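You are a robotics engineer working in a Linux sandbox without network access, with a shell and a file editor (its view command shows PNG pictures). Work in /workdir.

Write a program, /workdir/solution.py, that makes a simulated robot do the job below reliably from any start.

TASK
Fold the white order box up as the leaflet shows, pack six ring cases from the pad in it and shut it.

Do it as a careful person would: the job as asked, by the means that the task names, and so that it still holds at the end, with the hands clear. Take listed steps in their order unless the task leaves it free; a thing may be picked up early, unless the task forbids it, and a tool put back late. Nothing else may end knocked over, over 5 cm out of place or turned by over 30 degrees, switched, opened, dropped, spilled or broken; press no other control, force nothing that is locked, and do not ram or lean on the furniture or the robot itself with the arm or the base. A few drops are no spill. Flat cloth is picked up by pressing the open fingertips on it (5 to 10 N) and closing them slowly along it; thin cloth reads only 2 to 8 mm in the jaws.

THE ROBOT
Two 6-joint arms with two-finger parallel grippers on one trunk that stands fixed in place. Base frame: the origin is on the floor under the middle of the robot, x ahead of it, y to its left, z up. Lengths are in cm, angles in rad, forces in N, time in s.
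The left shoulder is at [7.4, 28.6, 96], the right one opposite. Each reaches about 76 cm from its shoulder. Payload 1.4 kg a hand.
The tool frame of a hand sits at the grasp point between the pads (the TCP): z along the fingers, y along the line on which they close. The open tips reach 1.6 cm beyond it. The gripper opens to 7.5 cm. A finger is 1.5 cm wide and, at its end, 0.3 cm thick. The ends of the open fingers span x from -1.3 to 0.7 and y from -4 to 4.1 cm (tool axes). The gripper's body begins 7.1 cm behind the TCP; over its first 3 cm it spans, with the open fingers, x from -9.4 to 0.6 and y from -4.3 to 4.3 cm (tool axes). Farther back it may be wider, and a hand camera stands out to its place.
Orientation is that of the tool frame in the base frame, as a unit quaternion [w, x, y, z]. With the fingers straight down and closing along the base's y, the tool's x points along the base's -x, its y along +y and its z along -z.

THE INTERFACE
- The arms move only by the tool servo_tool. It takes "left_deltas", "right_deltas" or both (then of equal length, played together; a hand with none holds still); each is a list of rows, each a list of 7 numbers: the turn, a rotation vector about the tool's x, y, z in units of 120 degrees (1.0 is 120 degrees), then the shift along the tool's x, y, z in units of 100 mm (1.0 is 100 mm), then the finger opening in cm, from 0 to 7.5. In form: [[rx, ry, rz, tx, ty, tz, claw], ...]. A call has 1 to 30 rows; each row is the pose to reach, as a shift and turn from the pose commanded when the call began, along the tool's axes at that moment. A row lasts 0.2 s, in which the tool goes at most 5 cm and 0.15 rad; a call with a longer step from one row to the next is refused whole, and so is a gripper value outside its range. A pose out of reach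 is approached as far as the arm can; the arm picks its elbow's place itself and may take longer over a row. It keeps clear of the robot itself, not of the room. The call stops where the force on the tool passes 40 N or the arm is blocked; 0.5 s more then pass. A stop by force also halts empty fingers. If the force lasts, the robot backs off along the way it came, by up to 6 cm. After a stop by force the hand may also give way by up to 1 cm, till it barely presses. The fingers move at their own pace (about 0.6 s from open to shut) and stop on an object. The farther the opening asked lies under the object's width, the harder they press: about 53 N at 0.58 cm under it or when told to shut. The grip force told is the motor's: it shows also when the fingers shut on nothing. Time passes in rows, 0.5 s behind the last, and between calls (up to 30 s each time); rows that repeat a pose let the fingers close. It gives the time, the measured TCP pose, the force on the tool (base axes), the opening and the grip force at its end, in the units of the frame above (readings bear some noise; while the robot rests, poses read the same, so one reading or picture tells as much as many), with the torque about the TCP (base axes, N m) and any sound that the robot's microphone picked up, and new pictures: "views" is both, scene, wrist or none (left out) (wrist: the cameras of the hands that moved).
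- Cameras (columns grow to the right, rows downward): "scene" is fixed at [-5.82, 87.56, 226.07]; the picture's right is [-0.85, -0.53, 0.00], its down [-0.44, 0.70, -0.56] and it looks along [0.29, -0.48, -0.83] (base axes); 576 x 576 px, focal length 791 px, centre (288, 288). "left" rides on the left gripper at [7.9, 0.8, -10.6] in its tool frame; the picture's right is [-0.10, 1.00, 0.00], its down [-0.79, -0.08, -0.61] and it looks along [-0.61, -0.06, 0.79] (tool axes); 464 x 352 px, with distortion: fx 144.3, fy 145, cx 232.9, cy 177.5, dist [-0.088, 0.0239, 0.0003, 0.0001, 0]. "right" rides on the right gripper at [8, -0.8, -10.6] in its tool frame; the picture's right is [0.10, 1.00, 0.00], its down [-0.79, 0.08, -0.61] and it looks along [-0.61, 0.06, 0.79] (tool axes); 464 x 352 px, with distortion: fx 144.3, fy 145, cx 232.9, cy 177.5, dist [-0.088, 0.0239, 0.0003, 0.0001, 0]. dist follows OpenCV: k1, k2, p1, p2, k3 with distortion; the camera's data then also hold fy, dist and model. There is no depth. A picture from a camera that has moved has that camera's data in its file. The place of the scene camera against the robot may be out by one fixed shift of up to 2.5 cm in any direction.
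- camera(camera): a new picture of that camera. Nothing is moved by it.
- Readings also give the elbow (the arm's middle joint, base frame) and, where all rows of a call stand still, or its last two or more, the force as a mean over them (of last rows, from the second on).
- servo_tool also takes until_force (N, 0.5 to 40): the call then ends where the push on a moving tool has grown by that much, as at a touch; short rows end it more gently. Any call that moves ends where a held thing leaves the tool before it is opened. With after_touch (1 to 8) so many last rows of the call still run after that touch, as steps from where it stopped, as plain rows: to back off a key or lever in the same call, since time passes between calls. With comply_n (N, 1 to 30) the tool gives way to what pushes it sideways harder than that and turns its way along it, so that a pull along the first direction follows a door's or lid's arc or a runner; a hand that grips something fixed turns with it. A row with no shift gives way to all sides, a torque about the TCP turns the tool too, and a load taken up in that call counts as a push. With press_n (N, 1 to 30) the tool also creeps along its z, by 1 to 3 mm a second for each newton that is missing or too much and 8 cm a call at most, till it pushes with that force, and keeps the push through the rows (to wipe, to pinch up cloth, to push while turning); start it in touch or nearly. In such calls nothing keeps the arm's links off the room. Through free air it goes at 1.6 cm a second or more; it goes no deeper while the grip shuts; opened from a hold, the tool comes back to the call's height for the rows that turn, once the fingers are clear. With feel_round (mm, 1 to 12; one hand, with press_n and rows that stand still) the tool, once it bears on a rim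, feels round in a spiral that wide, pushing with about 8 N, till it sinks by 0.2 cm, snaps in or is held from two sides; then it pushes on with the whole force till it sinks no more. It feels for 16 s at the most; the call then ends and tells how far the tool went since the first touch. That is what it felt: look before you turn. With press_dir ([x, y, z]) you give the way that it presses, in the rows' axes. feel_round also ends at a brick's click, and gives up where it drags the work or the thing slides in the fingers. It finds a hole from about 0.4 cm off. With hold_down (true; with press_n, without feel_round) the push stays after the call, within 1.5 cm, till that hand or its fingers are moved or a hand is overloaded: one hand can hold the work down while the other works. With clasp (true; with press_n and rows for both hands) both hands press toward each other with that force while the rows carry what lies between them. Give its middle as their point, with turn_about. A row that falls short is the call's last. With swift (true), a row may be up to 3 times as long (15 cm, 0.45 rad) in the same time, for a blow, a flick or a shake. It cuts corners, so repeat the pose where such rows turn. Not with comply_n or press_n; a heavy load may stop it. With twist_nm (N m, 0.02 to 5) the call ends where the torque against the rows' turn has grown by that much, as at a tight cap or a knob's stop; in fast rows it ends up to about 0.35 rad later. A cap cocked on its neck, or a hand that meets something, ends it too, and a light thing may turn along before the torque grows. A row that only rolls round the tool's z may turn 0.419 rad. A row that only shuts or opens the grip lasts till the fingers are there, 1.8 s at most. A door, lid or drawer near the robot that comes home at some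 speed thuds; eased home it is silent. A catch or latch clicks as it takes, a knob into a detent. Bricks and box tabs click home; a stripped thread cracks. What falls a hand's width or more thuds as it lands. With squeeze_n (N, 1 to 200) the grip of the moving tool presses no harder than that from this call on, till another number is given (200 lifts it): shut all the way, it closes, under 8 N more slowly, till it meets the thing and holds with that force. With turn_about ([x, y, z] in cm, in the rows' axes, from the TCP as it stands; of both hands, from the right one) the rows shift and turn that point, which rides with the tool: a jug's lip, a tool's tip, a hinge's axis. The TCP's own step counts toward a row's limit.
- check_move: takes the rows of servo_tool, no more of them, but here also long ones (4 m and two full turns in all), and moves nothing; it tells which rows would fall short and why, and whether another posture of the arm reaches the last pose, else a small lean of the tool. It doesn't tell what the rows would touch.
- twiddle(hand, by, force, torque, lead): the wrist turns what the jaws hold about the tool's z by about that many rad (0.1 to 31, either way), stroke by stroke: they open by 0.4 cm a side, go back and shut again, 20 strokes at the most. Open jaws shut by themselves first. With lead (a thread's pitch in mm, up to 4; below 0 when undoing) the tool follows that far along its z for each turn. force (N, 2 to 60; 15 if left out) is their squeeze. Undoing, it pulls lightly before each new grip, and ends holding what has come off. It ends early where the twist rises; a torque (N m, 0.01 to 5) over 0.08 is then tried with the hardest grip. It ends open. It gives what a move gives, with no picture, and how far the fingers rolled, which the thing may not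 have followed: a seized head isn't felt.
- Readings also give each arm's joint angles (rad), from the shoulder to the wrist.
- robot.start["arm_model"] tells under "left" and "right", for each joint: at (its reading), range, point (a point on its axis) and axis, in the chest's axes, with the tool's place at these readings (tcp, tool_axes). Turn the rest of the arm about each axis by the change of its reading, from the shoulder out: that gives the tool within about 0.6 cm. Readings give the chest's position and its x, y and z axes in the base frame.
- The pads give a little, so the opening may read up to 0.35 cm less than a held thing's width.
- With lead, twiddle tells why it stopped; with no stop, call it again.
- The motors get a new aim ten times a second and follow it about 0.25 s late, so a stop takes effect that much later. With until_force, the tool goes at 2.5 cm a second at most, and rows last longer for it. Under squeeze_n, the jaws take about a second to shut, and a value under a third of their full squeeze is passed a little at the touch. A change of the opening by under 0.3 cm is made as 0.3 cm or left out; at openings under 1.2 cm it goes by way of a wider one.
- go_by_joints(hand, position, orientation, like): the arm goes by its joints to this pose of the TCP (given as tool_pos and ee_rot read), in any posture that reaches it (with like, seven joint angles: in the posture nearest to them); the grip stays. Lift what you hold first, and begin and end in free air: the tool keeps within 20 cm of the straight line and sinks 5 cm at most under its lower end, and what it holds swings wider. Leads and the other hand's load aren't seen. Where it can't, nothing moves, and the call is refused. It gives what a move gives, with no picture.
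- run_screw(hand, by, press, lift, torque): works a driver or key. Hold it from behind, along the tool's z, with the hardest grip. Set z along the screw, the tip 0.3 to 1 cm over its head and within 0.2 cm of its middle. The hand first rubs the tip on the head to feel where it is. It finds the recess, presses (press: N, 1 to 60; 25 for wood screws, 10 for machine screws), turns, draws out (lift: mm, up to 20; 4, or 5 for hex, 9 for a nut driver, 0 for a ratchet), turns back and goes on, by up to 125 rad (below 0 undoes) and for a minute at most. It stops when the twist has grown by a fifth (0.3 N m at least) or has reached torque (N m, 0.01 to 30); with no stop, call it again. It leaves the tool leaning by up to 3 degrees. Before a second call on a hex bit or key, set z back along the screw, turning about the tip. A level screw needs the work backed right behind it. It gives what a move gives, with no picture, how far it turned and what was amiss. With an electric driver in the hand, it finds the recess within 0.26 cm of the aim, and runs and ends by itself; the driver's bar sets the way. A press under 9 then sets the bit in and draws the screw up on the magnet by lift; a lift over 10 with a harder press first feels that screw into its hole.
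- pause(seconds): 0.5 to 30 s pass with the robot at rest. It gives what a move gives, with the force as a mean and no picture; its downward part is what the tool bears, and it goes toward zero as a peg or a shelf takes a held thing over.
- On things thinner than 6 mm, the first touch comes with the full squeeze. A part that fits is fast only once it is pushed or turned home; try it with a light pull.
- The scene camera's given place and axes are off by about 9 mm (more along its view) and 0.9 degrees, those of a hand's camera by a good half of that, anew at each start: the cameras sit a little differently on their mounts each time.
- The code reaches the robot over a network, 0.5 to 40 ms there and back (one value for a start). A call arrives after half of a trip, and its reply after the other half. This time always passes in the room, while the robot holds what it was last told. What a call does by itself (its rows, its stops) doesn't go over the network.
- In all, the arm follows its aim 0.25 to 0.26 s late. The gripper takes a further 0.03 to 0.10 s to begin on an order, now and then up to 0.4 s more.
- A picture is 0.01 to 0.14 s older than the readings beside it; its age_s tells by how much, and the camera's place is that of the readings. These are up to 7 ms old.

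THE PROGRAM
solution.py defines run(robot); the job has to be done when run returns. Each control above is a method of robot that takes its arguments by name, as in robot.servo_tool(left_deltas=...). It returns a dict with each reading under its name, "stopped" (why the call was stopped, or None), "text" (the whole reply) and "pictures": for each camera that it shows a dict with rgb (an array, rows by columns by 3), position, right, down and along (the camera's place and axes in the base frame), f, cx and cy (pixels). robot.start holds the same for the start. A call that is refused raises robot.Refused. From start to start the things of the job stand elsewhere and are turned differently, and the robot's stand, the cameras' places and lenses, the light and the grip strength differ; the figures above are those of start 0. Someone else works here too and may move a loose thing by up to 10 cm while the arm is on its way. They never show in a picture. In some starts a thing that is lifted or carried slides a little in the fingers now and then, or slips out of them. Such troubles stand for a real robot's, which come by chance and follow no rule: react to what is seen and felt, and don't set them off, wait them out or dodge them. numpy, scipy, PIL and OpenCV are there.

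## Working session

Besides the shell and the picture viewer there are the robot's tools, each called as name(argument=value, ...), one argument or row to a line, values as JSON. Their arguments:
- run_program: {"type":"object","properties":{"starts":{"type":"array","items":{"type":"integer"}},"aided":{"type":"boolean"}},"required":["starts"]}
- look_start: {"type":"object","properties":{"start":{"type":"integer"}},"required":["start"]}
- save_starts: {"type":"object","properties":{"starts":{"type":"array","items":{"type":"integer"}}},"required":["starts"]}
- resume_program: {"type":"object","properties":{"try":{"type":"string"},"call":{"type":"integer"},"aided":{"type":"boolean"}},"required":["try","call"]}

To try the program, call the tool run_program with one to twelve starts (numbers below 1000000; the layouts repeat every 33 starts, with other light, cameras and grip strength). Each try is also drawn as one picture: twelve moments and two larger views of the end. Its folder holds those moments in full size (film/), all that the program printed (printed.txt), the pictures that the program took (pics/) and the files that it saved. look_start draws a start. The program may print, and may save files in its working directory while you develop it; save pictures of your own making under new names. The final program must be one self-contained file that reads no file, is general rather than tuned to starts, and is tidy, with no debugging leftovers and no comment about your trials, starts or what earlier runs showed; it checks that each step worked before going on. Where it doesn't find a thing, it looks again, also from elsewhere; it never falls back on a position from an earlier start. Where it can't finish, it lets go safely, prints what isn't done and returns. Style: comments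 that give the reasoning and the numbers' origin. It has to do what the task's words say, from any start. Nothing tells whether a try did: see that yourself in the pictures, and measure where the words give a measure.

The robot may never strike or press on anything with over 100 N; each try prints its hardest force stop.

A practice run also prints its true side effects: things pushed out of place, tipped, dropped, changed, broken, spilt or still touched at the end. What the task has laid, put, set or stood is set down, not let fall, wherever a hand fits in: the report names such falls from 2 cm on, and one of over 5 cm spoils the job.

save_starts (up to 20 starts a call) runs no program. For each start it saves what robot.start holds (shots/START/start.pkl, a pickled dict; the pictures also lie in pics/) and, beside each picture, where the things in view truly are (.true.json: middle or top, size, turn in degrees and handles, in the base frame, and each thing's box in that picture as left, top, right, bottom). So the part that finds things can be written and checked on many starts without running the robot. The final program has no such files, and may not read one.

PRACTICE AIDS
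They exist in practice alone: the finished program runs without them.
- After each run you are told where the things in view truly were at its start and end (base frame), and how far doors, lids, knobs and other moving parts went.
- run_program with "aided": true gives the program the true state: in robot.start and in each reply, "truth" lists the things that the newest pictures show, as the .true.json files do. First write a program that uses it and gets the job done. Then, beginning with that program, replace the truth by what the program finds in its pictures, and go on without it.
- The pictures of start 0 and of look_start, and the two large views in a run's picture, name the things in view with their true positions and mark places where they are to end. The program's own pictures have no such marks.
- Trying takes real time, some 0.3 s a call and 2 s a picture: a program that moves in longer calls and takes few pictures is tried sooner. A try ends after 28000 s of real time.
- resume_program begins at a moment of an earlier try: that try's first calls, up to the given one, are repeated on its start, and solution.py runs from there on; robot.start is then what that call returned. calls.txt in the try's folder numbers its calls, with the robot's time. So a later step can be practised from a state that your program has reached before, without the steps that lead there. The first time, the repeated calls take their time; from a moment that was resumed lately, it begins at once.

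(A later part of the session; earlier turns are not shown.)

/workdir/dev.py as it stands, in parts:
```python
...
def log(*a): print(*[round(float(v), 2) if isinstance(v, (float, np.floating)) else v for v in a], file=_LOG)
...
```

View /workdir/tmp/a.png

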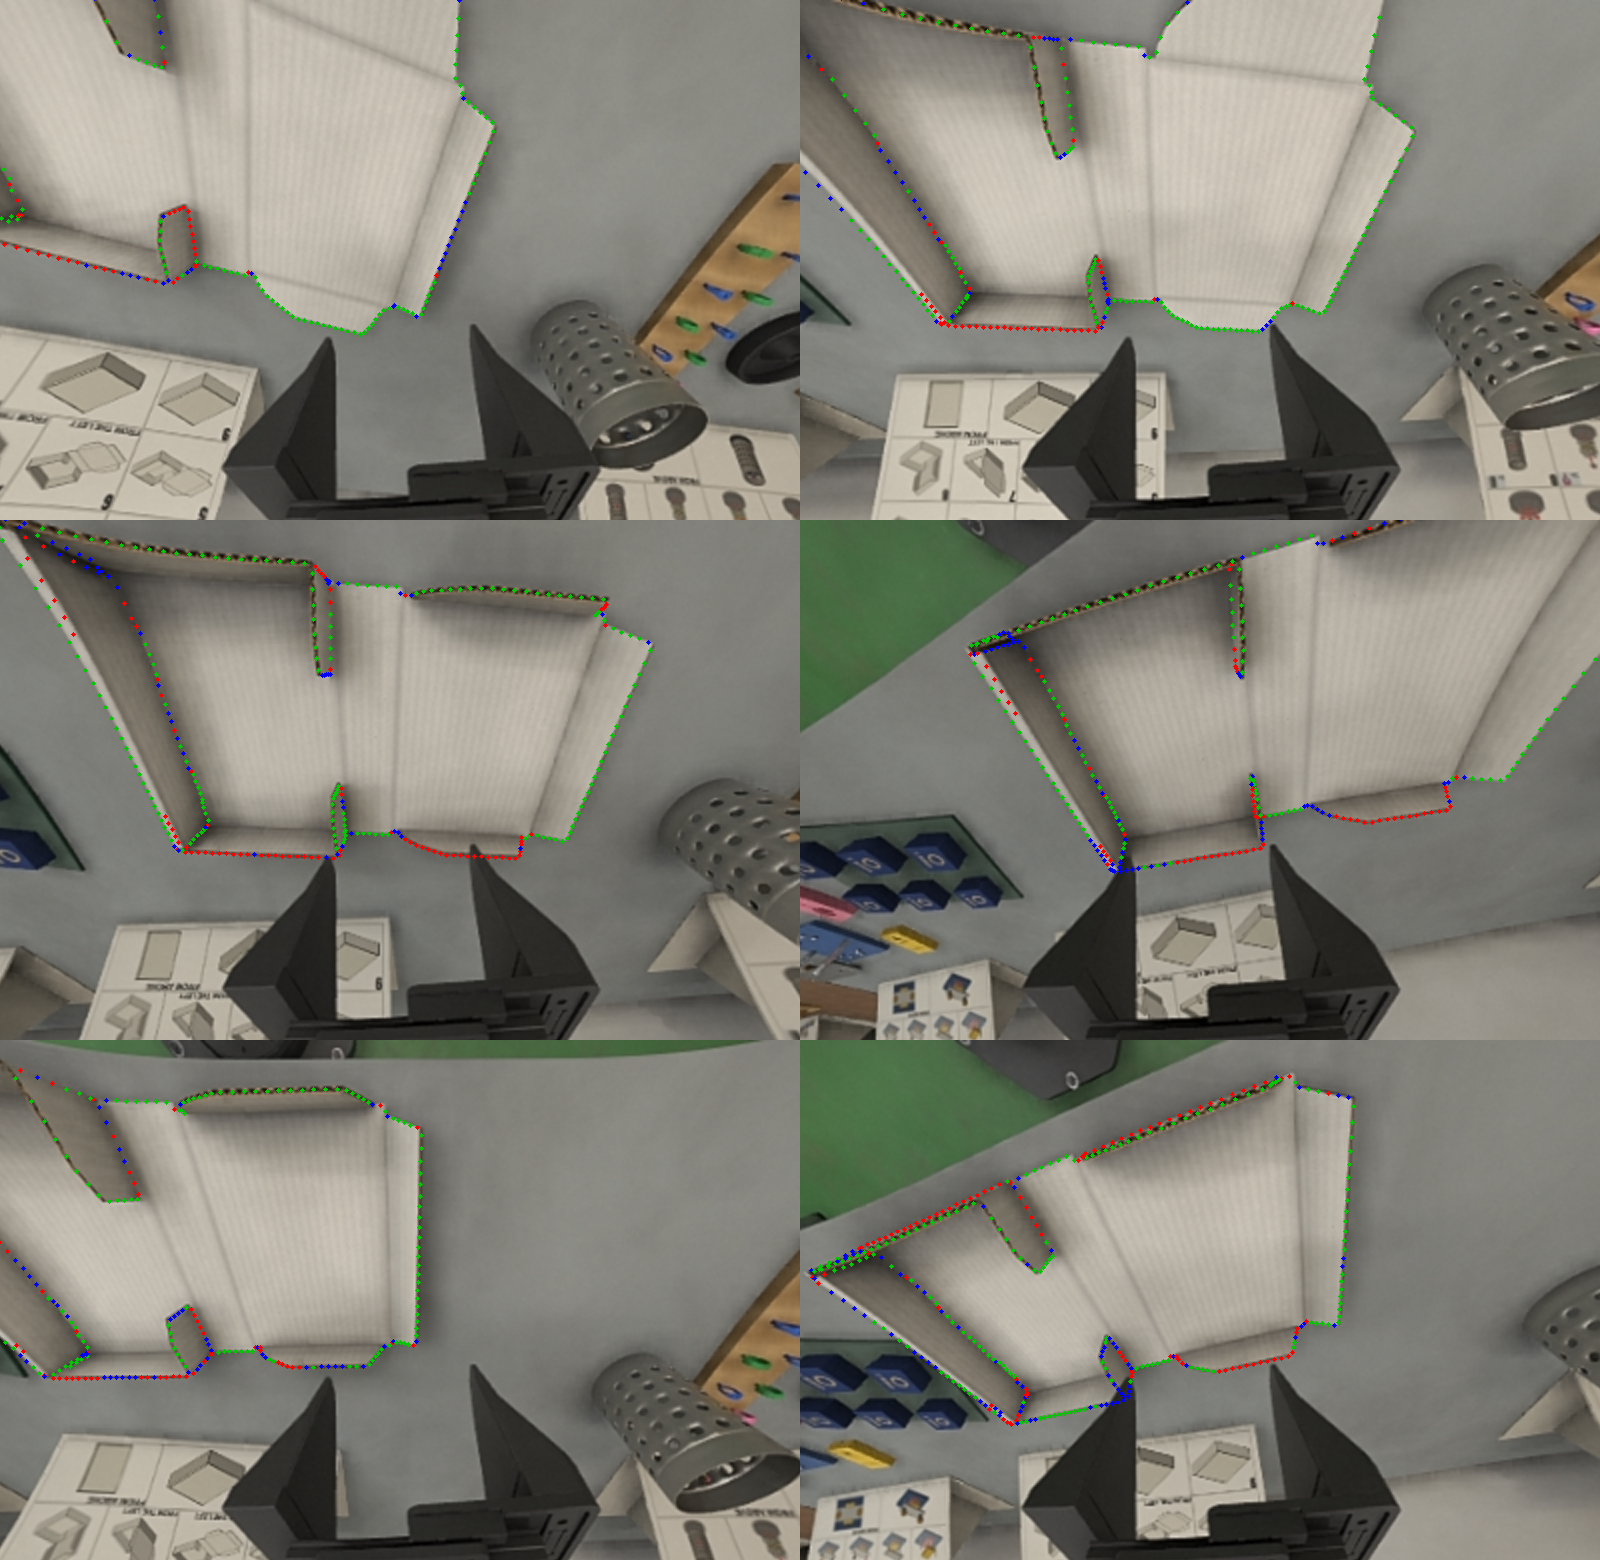

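```bash
cd /workdir; cat > lg.sh <<'E'
#!/bin/bash
# lg.sh run start from to
grep -v resync runs/$1_start$2/log.txt | sed 's/^ *//; s/the force on the tool passed.*/FORCE/; s/; the commanded.*//; s/stopped in //; s/ (left hand)/L/; s/ (right hand)/R/; s/the held thing left the tool/SLID/; s/the arm was blocked.*/BLOCKED/; s/ !wt=90([0-9]*)//' | sed -n "$3,$4p" | cut -c1-${5:-130}
E
chmod +x lg.sh; echo 46; ./lg.sh 090 46 1 14;  echo 52; ./lg.sh 090 52 4 48 | grep -v "^#.*BAD"; echo 33; ./lg.sh 090 33 4 60 | grep -A1 "overbend\|place\|pressed"| grep -v "^--" | cut -c1-100 | head -30
```

```text
46
survey [8, 9] 2 [2. 2. 1. 1. 2. 3. 1. 1. 3. 2. 1. 2. 1. 2. 1. 2. 2.] 1.67 edge 28.5
pad [[42.29999923706055, -38.0], [57.099998474121094, -41.400001525878906], [62.5, -17.5], [47.70000076293945, -14.100000381469727
DONE finding the things
place 49.63 8.22 1.25 -> 41.0 14 -8
#79/76s BAD 0.27/362 at 51.8 7.4 3 err 2.5 -0.6 1.8 ls=2 rs=4(-0) iw=15(0)
#79/76s BAD 0.27/361 at 51.8 7.4 3 err 2.5 -0.6 1.8 ls=2 rs=4(-0) iw=17(0)
#85/79s see 0.73/323 at 49.6 8.0 1 err 0.3 0.0 0.1 ls=2 rs=1 iw=2?
#85/79s carry
#85/79s lift left side
STOP row 12L: FORCE
#95/94s BAD 0.41/365 at 50.3 7.9 1 err 0.2 -0.1 -0.1 ls=1 rs=1 iw=3?
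#95/94s BAD 0.41/365 at 50.3 7.8 1 err 0.2 -0.2 -0.2 ls=0 rs=1 iw=3?
#101/98s BAD 0.32/329 at 51.1 7.5 0 err 1.0 -0.5 -0.6 ls=2 rs=1 iw=3(0)
#101/98s BAD 0.23/339 at 52.6 8.6 4 err 2.5 0.6 2.8 ls=5(0) rs=-14(0) iw=9(0)
52
#79/75s see 0.69/438 at 39.1 27.6 -16 err 0.2 -0.0 -0.5 ls=2 rs=1 iw=2 lfe=-1 lbe=0?
#79/75s lift left side
#89/93s see 0.69/443 at 39.6 27.5 -16 err 0.1 0.2 -0.4 ls=22 rs=1 iw=2 lfe=4(0) lbe=5?
#89/93s overbend left side
pressed 50 [-4.   0.5 49.7] w 1.3 f 21 true 147 mv [0.8 0.2]
#101/121s see 0.69/547 at 39.8 27.6 -17 err 0.1 -0.0 0.4 ls=85 rs=2 iw=2? lfe=-8? lbe=-9
#101/121s lift right side
#111/140s see 0.70/478 at 39.1 27.9 -17 err 0.1 0.2 -0.1 ls=85 rs=20 iw=2 lfe=-8 lbe=-9? rfe=-1 rbe=1?
#111/140s overbend right side
STOP row 30L: BLOCKED
pressed 54 [-2.3  2.1 59.3] w 1.0 f 2 true 129 mv [-0.4  0.1]
#124/172s see 0.63/572 at 39.1 28.6 -18 err 0.2 0.2 0.1 ls=84 rs=86 iw=1 lfe=-8 lbe=-9? rfe=-5(-8) rbe=-3?
#124/172s lift inner wall
#134/185s see 0.59/557 at 39.1 28.9 -18 err 0.1 0.1 -0.2 ls=84 rs=85 iw=20? lfe=-8 lbe=-9? rfe=-6 rbe=-2(-8)
#140/188s see 0.57/540 at 39.2 29.0 -18 err 0.2 0.2 0.1 ls=84 rs=86 iw=17? lfe=-8? lbe=-9 rfe=-5? rbe=-2(-8)
#146/199s fold_ear left back ear
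#150/212s fold_ear right back ear
#163/233s see 0.65/483 at 39.2 28.9 -18 err 0.2 0.0 0.0 ls=68 rs=72 iw=18? lfe=-8? lbe=96 rfe=-8 rbe=96
#169/236s see 0.67/509 at 39.1 29.0 -18 err 0.1 0.1 0.0 ls=69 rs=73 iw=20(18) lfe=-8 lbe=97? rfe=-6(-8) rbe=96?
#172/242s fold_ear left front ear
cannot fold_ears the left front ear is out of reach
place 39.12 28.98 -17.97 -> 41.0 20.76 0
#184/249s see 0.67/494 at 39.1 28.9 -18 err 0.1 -0.0 0.0 ls=69 rs=72 iw=19 lfe=-8 lbe=97? rfe=-7 rbe=95
#184/249s carry
#195/270s see 0.68/545 at 41.1 20.5 -0 err 0.1 -0.1 -0.5 ls=84 rs=70 iw=21? lfe=-8? lbe=96 rfe=-8 rbe=95
#206/276s see 0.66/450 at 41.1 20.6 -0 err 0.1 -0.0 -0.3 ls=84 rs=71 iw=22(18) lfe=-8 lbe=96? rfe=-6 rbe=95?
#209/282s fold_ear left front ear
#213/296s fold_ear right front ear
#226/316s see 0.66/451 at 41.1 20.8 -0 err 0.1 0.2 -0.1 ls=71 rs=69 iw=23(18) lfe=87 lbe=96? rfe=87 rbe=95?
#226/316s stand left side
#229/330s stand right side
#238/347s see 0.62/531 at 41.1 20.9 -0 err 0.1 0.1 -0.2 ls=85 rs=86 lfe=87 rfe=87 lbe=96 rbe=95? fw=6(0) iw=7(18)
#238/347s raise_front
#260/379s see 0.58/539 at 41.1 20.7 -1 err 0.1 -0.1 -0.5 ls=85 rs=85 lfe=87 rfe=87 lbe=96 rbe=95 fw=48? iw=18
#260/379s lock_front
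#267/396s press_tabs
#281/414s see 0.50/457 at 40.4 15.7 7 err -0.4 -0.1 -0.6 ls=90(86) rs=90(85) lfe=90(87) rfe=90(86) lbe=94 rbe=94? fw=90(50) iw=90(
FRONT DONE
#287/419s see 0.52/501 at 40.9 16.3 8 err 0.1 0.5 -0.1 lbe=95? rbe=95 llw=-9(0) rlw=1 lf=6(0)
#287/419s lift lid flap
#297/432s see 0.54/483 at 41.0 15.9 8 err 0.1 0.5 -0.0 lbe=96 rbe=96 llw=2 rlw=-0 lf=22
#297/432s stand lid flap
#306/444s see 0.53/500 at 41.0 15.2 8 err 0.2 0.5 -0.1 lbe=95 rbe=95 llw=2 rlw=0 lf=42
33
place 51.81 15.0 22.27 -> 43.5 14 -16
#80/78s BAD 0.39/361 at 52.6 15.1 22 err 0.9 0.2 0.4 ls=7(0) rs=4(-0) iw=6(0)
place 52.63 14.72 22.38 -> 43.5 14 -16
#98/100s carry
#111/124s overbend left side
pressed 42 [-6.2  2.2 31.2] w 0.5 f 17 true 128 mv [ 4.4 -0.3]
#123/153s see 0.61/483 at 45.8 13.7 -15 err 0.8 -0.2 0.6 ls=66(71) rs=2 iw=6? lfe=-1? lbe=0
#123/153s overbend left side
pressed 40 [-6.   2.6 29.2] w 0.2 f 18 true 120 mv [ 4.6 -0.4]
#135/178s BAD 0.42/491 at 46.6 13.1 -16 err 0.5 -0.4 0.5 ls=77(71) rs=3 iw=5? lfe=2 lbe=-1
#153/192s overbend left side
pressed 38 [-5.6  2.6 27.7] w 0.2 f 19 true 118 mv [ 4.2 -0.6]
#166/219s see 0.71/470 at 47.8 13.0 -16 err 0.6 -0.2 0.3 ls=71 rs=3 iw=4? lfe=-0? lbe=0
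#166/219s overbend left side
pressed 38 [-7.5  2.8 23. ] w 0.2 f 23 true 114 mv [ 6.2 -0.5]
#179/244s BAD 0.38/371 at 48.6 12.3 -16 err 0.6 -0.4 0.2 ls=67(71) rs=3 iw=5? lfe=-1? lbe=0
#198/259s overbend left side
pressed 34 [-5.7  2.8 23.4] w 0.2 f 17 true 114 mv [ 4.5 -1. ]
#210/291s see 0.59/431 at 50.4 12.1 -16 err 1.0 -0.2 0.2 ls=65(71) rs=3 iw=9? lfe=-1? lbe=-4(-0)
#210/291s overbend left side
cannot overbend the left side is out of reach
place 50.36 12.13 -15.78 -> 43.5 14 -16
#218/299s BAD 0.41/378 at 49.8 12.4 -16 err 0.4 0.1 -0.1 ls=68(71) rs=3 iw=5(0) lfe=2 lbe=-4?
#237/325s overbend left side
pressed 44 [-7.5  2.5 29.3] w 0.3 f 26 true 121 mv [ 6.  -0.4]
#249/349s see 0.71/484 at 44.8 13.5 -16 err 0.3 -0.1 0.2 ls=71 rs=2 iw=3? lfe=0? lbe=0
#249/349s overbend left side
pressed 42 [-6.6  2.6 29.6] w 0.2 f 23 true 121 mv [ 5.  -0.4]
```

```bash
cd /workdir; echo 50; ./lg.sh 090 50 4 70 90;  echo 56; ./lg.sh 090 56 8 75 120 | grep -v "fold_ear" | awk '/BAD/{n++; if(n>3) next} {print}' | tail -42
```

```text
50
place 51.27 13.52 187.75 -> 41.0 14 -8
#84/81s see 0.73/408 at 51.4 13.5 188 err 0.4 0.0 -0.2 ls=1 rs=-0 iw=2?
#84/81s carry
#84/81s lift left side
#84/81s lift right side
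#94/100s see 0.73/403 at 51.7 13.4 187 err 0.4 -0.0 0.0 ls=1 rs=11 iw=4(0)
place 51.69 13.38 187.05 -> 41.0 14 -8
#96/104s carry
#107/128s see 0.65/466 at 47.5 10.9 127 err 0.2 0.1 0.3 ls=2 rs=45 iw=3?
place 47.53 10.92 127.27 -> 41.0 14 -8
#109/131s carry
#120/149s see 0.62/357 at 44.6 13.4 67 err 0.3 0.1 -0.3 ls=1 rs=48 iw=2
place 44.55 13.38 66.72 -> 41.0 14 -8
#122/153s carry
#126/165s lift left side
#136/179s see 0.73/375 at 39.8 13.7 6 err 0.3 0.3 -0.2 ls=-0? rs=50 iw=1?
#138/182s overbend right side
STOP row 16L: SLID
pressed 54 [-3.6  0.7 54.7] w 1.1 f 15 true 147 mv [-0. -0.]
#152/215s see 0.66/376 at 39.8 13.6 5 err 0.3 0.1 0.1 ls=1 rs=-1(86) iw=3(0) rfe=0(-10) rb
#152/215s lift right side
#162/231s see 0.65/377 at 39.9 13.5 5 err 0.3 0.1 0.0 ls=1 rs=1(86) iw=3(0) rfe=-0(-10) rb
#162/231s lift right side
#172/246s see 0.65/375 at 39.9 13.5 5 err 0.3 0.1 -0.0 ls=2 rs=-1(86) iw=3(0) rfe=0(-10) r
#172/246s lift right side
#182/262s see 0.66/378 at 40.0 13.5 5 err 0.3 0.2 -0.0 ls=2 rs=-1(86) iw=3(0) rfe=1(-10) r
#182/262s lift right side
#192/277s see 0.65/378 at 40.0 13.4 5 err 0.2 0.1 -0.1 ls=1 rs=-0(86) iw=3(0) rfe=-0(-10) 
#192/277s lift right side
#202/293s see 0.66/379 at 40.1 13.4 5 err 0.3 0.1 -0.0 ls=1 rs=-1(86) iw=3 rfe=-0(-10) rbe
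#202/293s lift right side
#212/308s see 0.65/376 at 40.1 13.5 5 err 0.3 0.2 -0.1 ls=1 rs=-0(86) iw=3(0) rfe=0(-10) r
#212/308s lift right side
#222/323s see 0.66/377 at 40.0 13.4 5 err 0.2 0.1 -0.2 ls=2 rs=0(86) iw=3(0) rfe=-0(-10) r
#222/323s lift right side
#232/339s see 0.65/378 at 40.1 13.4 5 err 0.3 0.2 -0.2 ls=2 rs=-0(86) iw=3 rfe=0(-10) rbe=
#232/339s lift right side
#242/354s see 0.66/377 at 40.1 13.4 5 err 0.2 0.2 -0.3 ls=1 rs=-1(86) iw=2 rfe=-1(-10) rbe
#242/354s lift right side
56
#98/97s lift left side
#108/110s see 0.69/352 at 43.0 5.2 21 err 0.0 -0.1 0.6 ls=12 rs=0 iw=2?
place 43.03 5.23 20.63 -> 41.0 14 0
#109/113s carry
#120/132s see 0.71/428 at 40.6 14.2 0 err 0.1 0.1 0.1 ls=44 rs=2 iw=2?
#121/134s overbend left side
STOP row 16L: SLID
pressed 40 [-3.7  0.4 43.1] w 1.4 f 13 true 138 mv [ 1.  -0.3]
#135/170s see 0.71/462 at 40.9 14.0 -0 err 0.0 0.1 -0.2 ls=80 rs=2 iw=1? lfe=-0? lbe=7(-1)
#135/170s overbend left side
pressed 38 [-3.2  0.5 41.2] w 1.4 f 13 true 139 mv [ 0.5 -0.3]
#147/200s see 0.71/465 at 41.1 13.7 -0 err 0.0 0.0 -0.4 ls=82 rs=1 iw=1? lfe=0? lbe=7(-1)
#147/200s overbend left side
pressed 38 [-3.2  0.7 40.5] w 1.4 f 13 true 140 mv [ 0.3 -0.2]
#159/230s see 0.71/462 at 41.3 13.7 -0 err 0.0 -0.0 -0.3 ls=83 rs=1 iw=1? lfe=0? lbe=6(-0)
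#159/230s lift right side
#169/249s see 0.65/464 at 41.2 13.6 0 err 0.4 -0.0 0.0 ls=79(82) rs=17 iw=5(0) lfe=-1 lbe=3? rfe=3(0) rbe=1?
#169/249s overbend right side
STOP row 30L: BLOCKED
pressed 54 [-2.4  2.2 58.6] w 0.9 f 1 true 130 mv [-0.4 -0.1]
#182/282s see 0.58/519 at 41.1 13.2 1 err 0.5 -0.0 0.5 ls=79(82) rs=86 iw=3(0) lfe=0 lbe=3? rfe=-4(-9) rbe=-3?
#182/282s lift inner wall
#192/297s see 0.59/448 at 40.7 13.6 0 err 0.0 -0.0 0.4 ls=82 rs=86 iw=21(18) lfe=0? lbe=3? rfe=-5(-9) rbe=-8
#198/301s see 0.63/567 at 40.7 13.8 1 err -0.0 0.2 0.5 ls=83 rs=85 iw=17? lfe=0? lbe=-0 rfe=-7? rbe=-4(-9)
#220/345s see 0.70/570 at 40.6 13.7 0 err -0.1 0.1 0.2 ls=67 rs=69 iw=17? lfe=0 lbe=97 rfe=-8 rbe=89
#226/349s see 0.69/403 at 40.8 13.5 0 err 0.1 -0.1 0.4 ls=66 rs=69 iw=22(18) lfe=1 lbe=97 rfe=-8 rbe=89?
#246/388s see 0.67/416 at 40.7 13.5 0 err 0.1 -0.1 0.2 ls=68 rs=70 iw=20 lfe=93 lbe=97 rfe=90 rbe=89?
#246/388s stand left side
#249/399s stand right side
#258/417s see 0.62/489 at 40.4 13.4 -0 err 0.1 -0.2 -0.3 ls=83 rs=86 lfe=93 rfe=90 lbe=96 rbe=89? fw=4(0) iw=10(18)
#258/417s raise_front
#274/442s see 0.51/511 at 40.4 13.5 -0 err 0.1 -0.1 -0.2 ls=83 rs=86 lfe=92 rfe=89 lbe=97 rbe=89? fw=46 iw=22
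#274/442s lock_front
#281/459s press_tabs
STOP row 9R: SLID
STOP row 2R: SLID
#299/482s BAD 0.40/404 at 40.3 13.7 -1 err 0.1 -0.2 0.1 ls=83 rs=87 lfe=115(88) rfe=91(88) lbe=95 rbe=88? fw=104(52) iw=
#299/482s BAD 0.40/406 at 40.5 13.5 -0 err 0.3 -0.4 0.8 ls=90(83) rs=90(86) lfe=90 rfe=90 lbe=92(96) rbe=87? fw=90(52) i
#305/490s BAD 0.37/396 at 41.8 13.7 -0 err 1.6 -0.2 0.6 ls=74(83) rs=87 lfe=99(88) rfe=5? lbe=97 rbe=91 fw=97(52) iw=82(
```

```bash
cd /workdir; wc -l src/*.py
```

```text
  317 src/a_core.py
   96 src/b_model.py
  134 src/c_vis.py
   99 src/c_wfind.py
  206 src/c_wtrack.py
  103 src/c_xsurvey.py
  207 src/d_crease.py
  174 src/f_tray.py
  130 src/g_lid.py
   61 src/h_pack.py
  346 src/j_job.py
 1873 total
```

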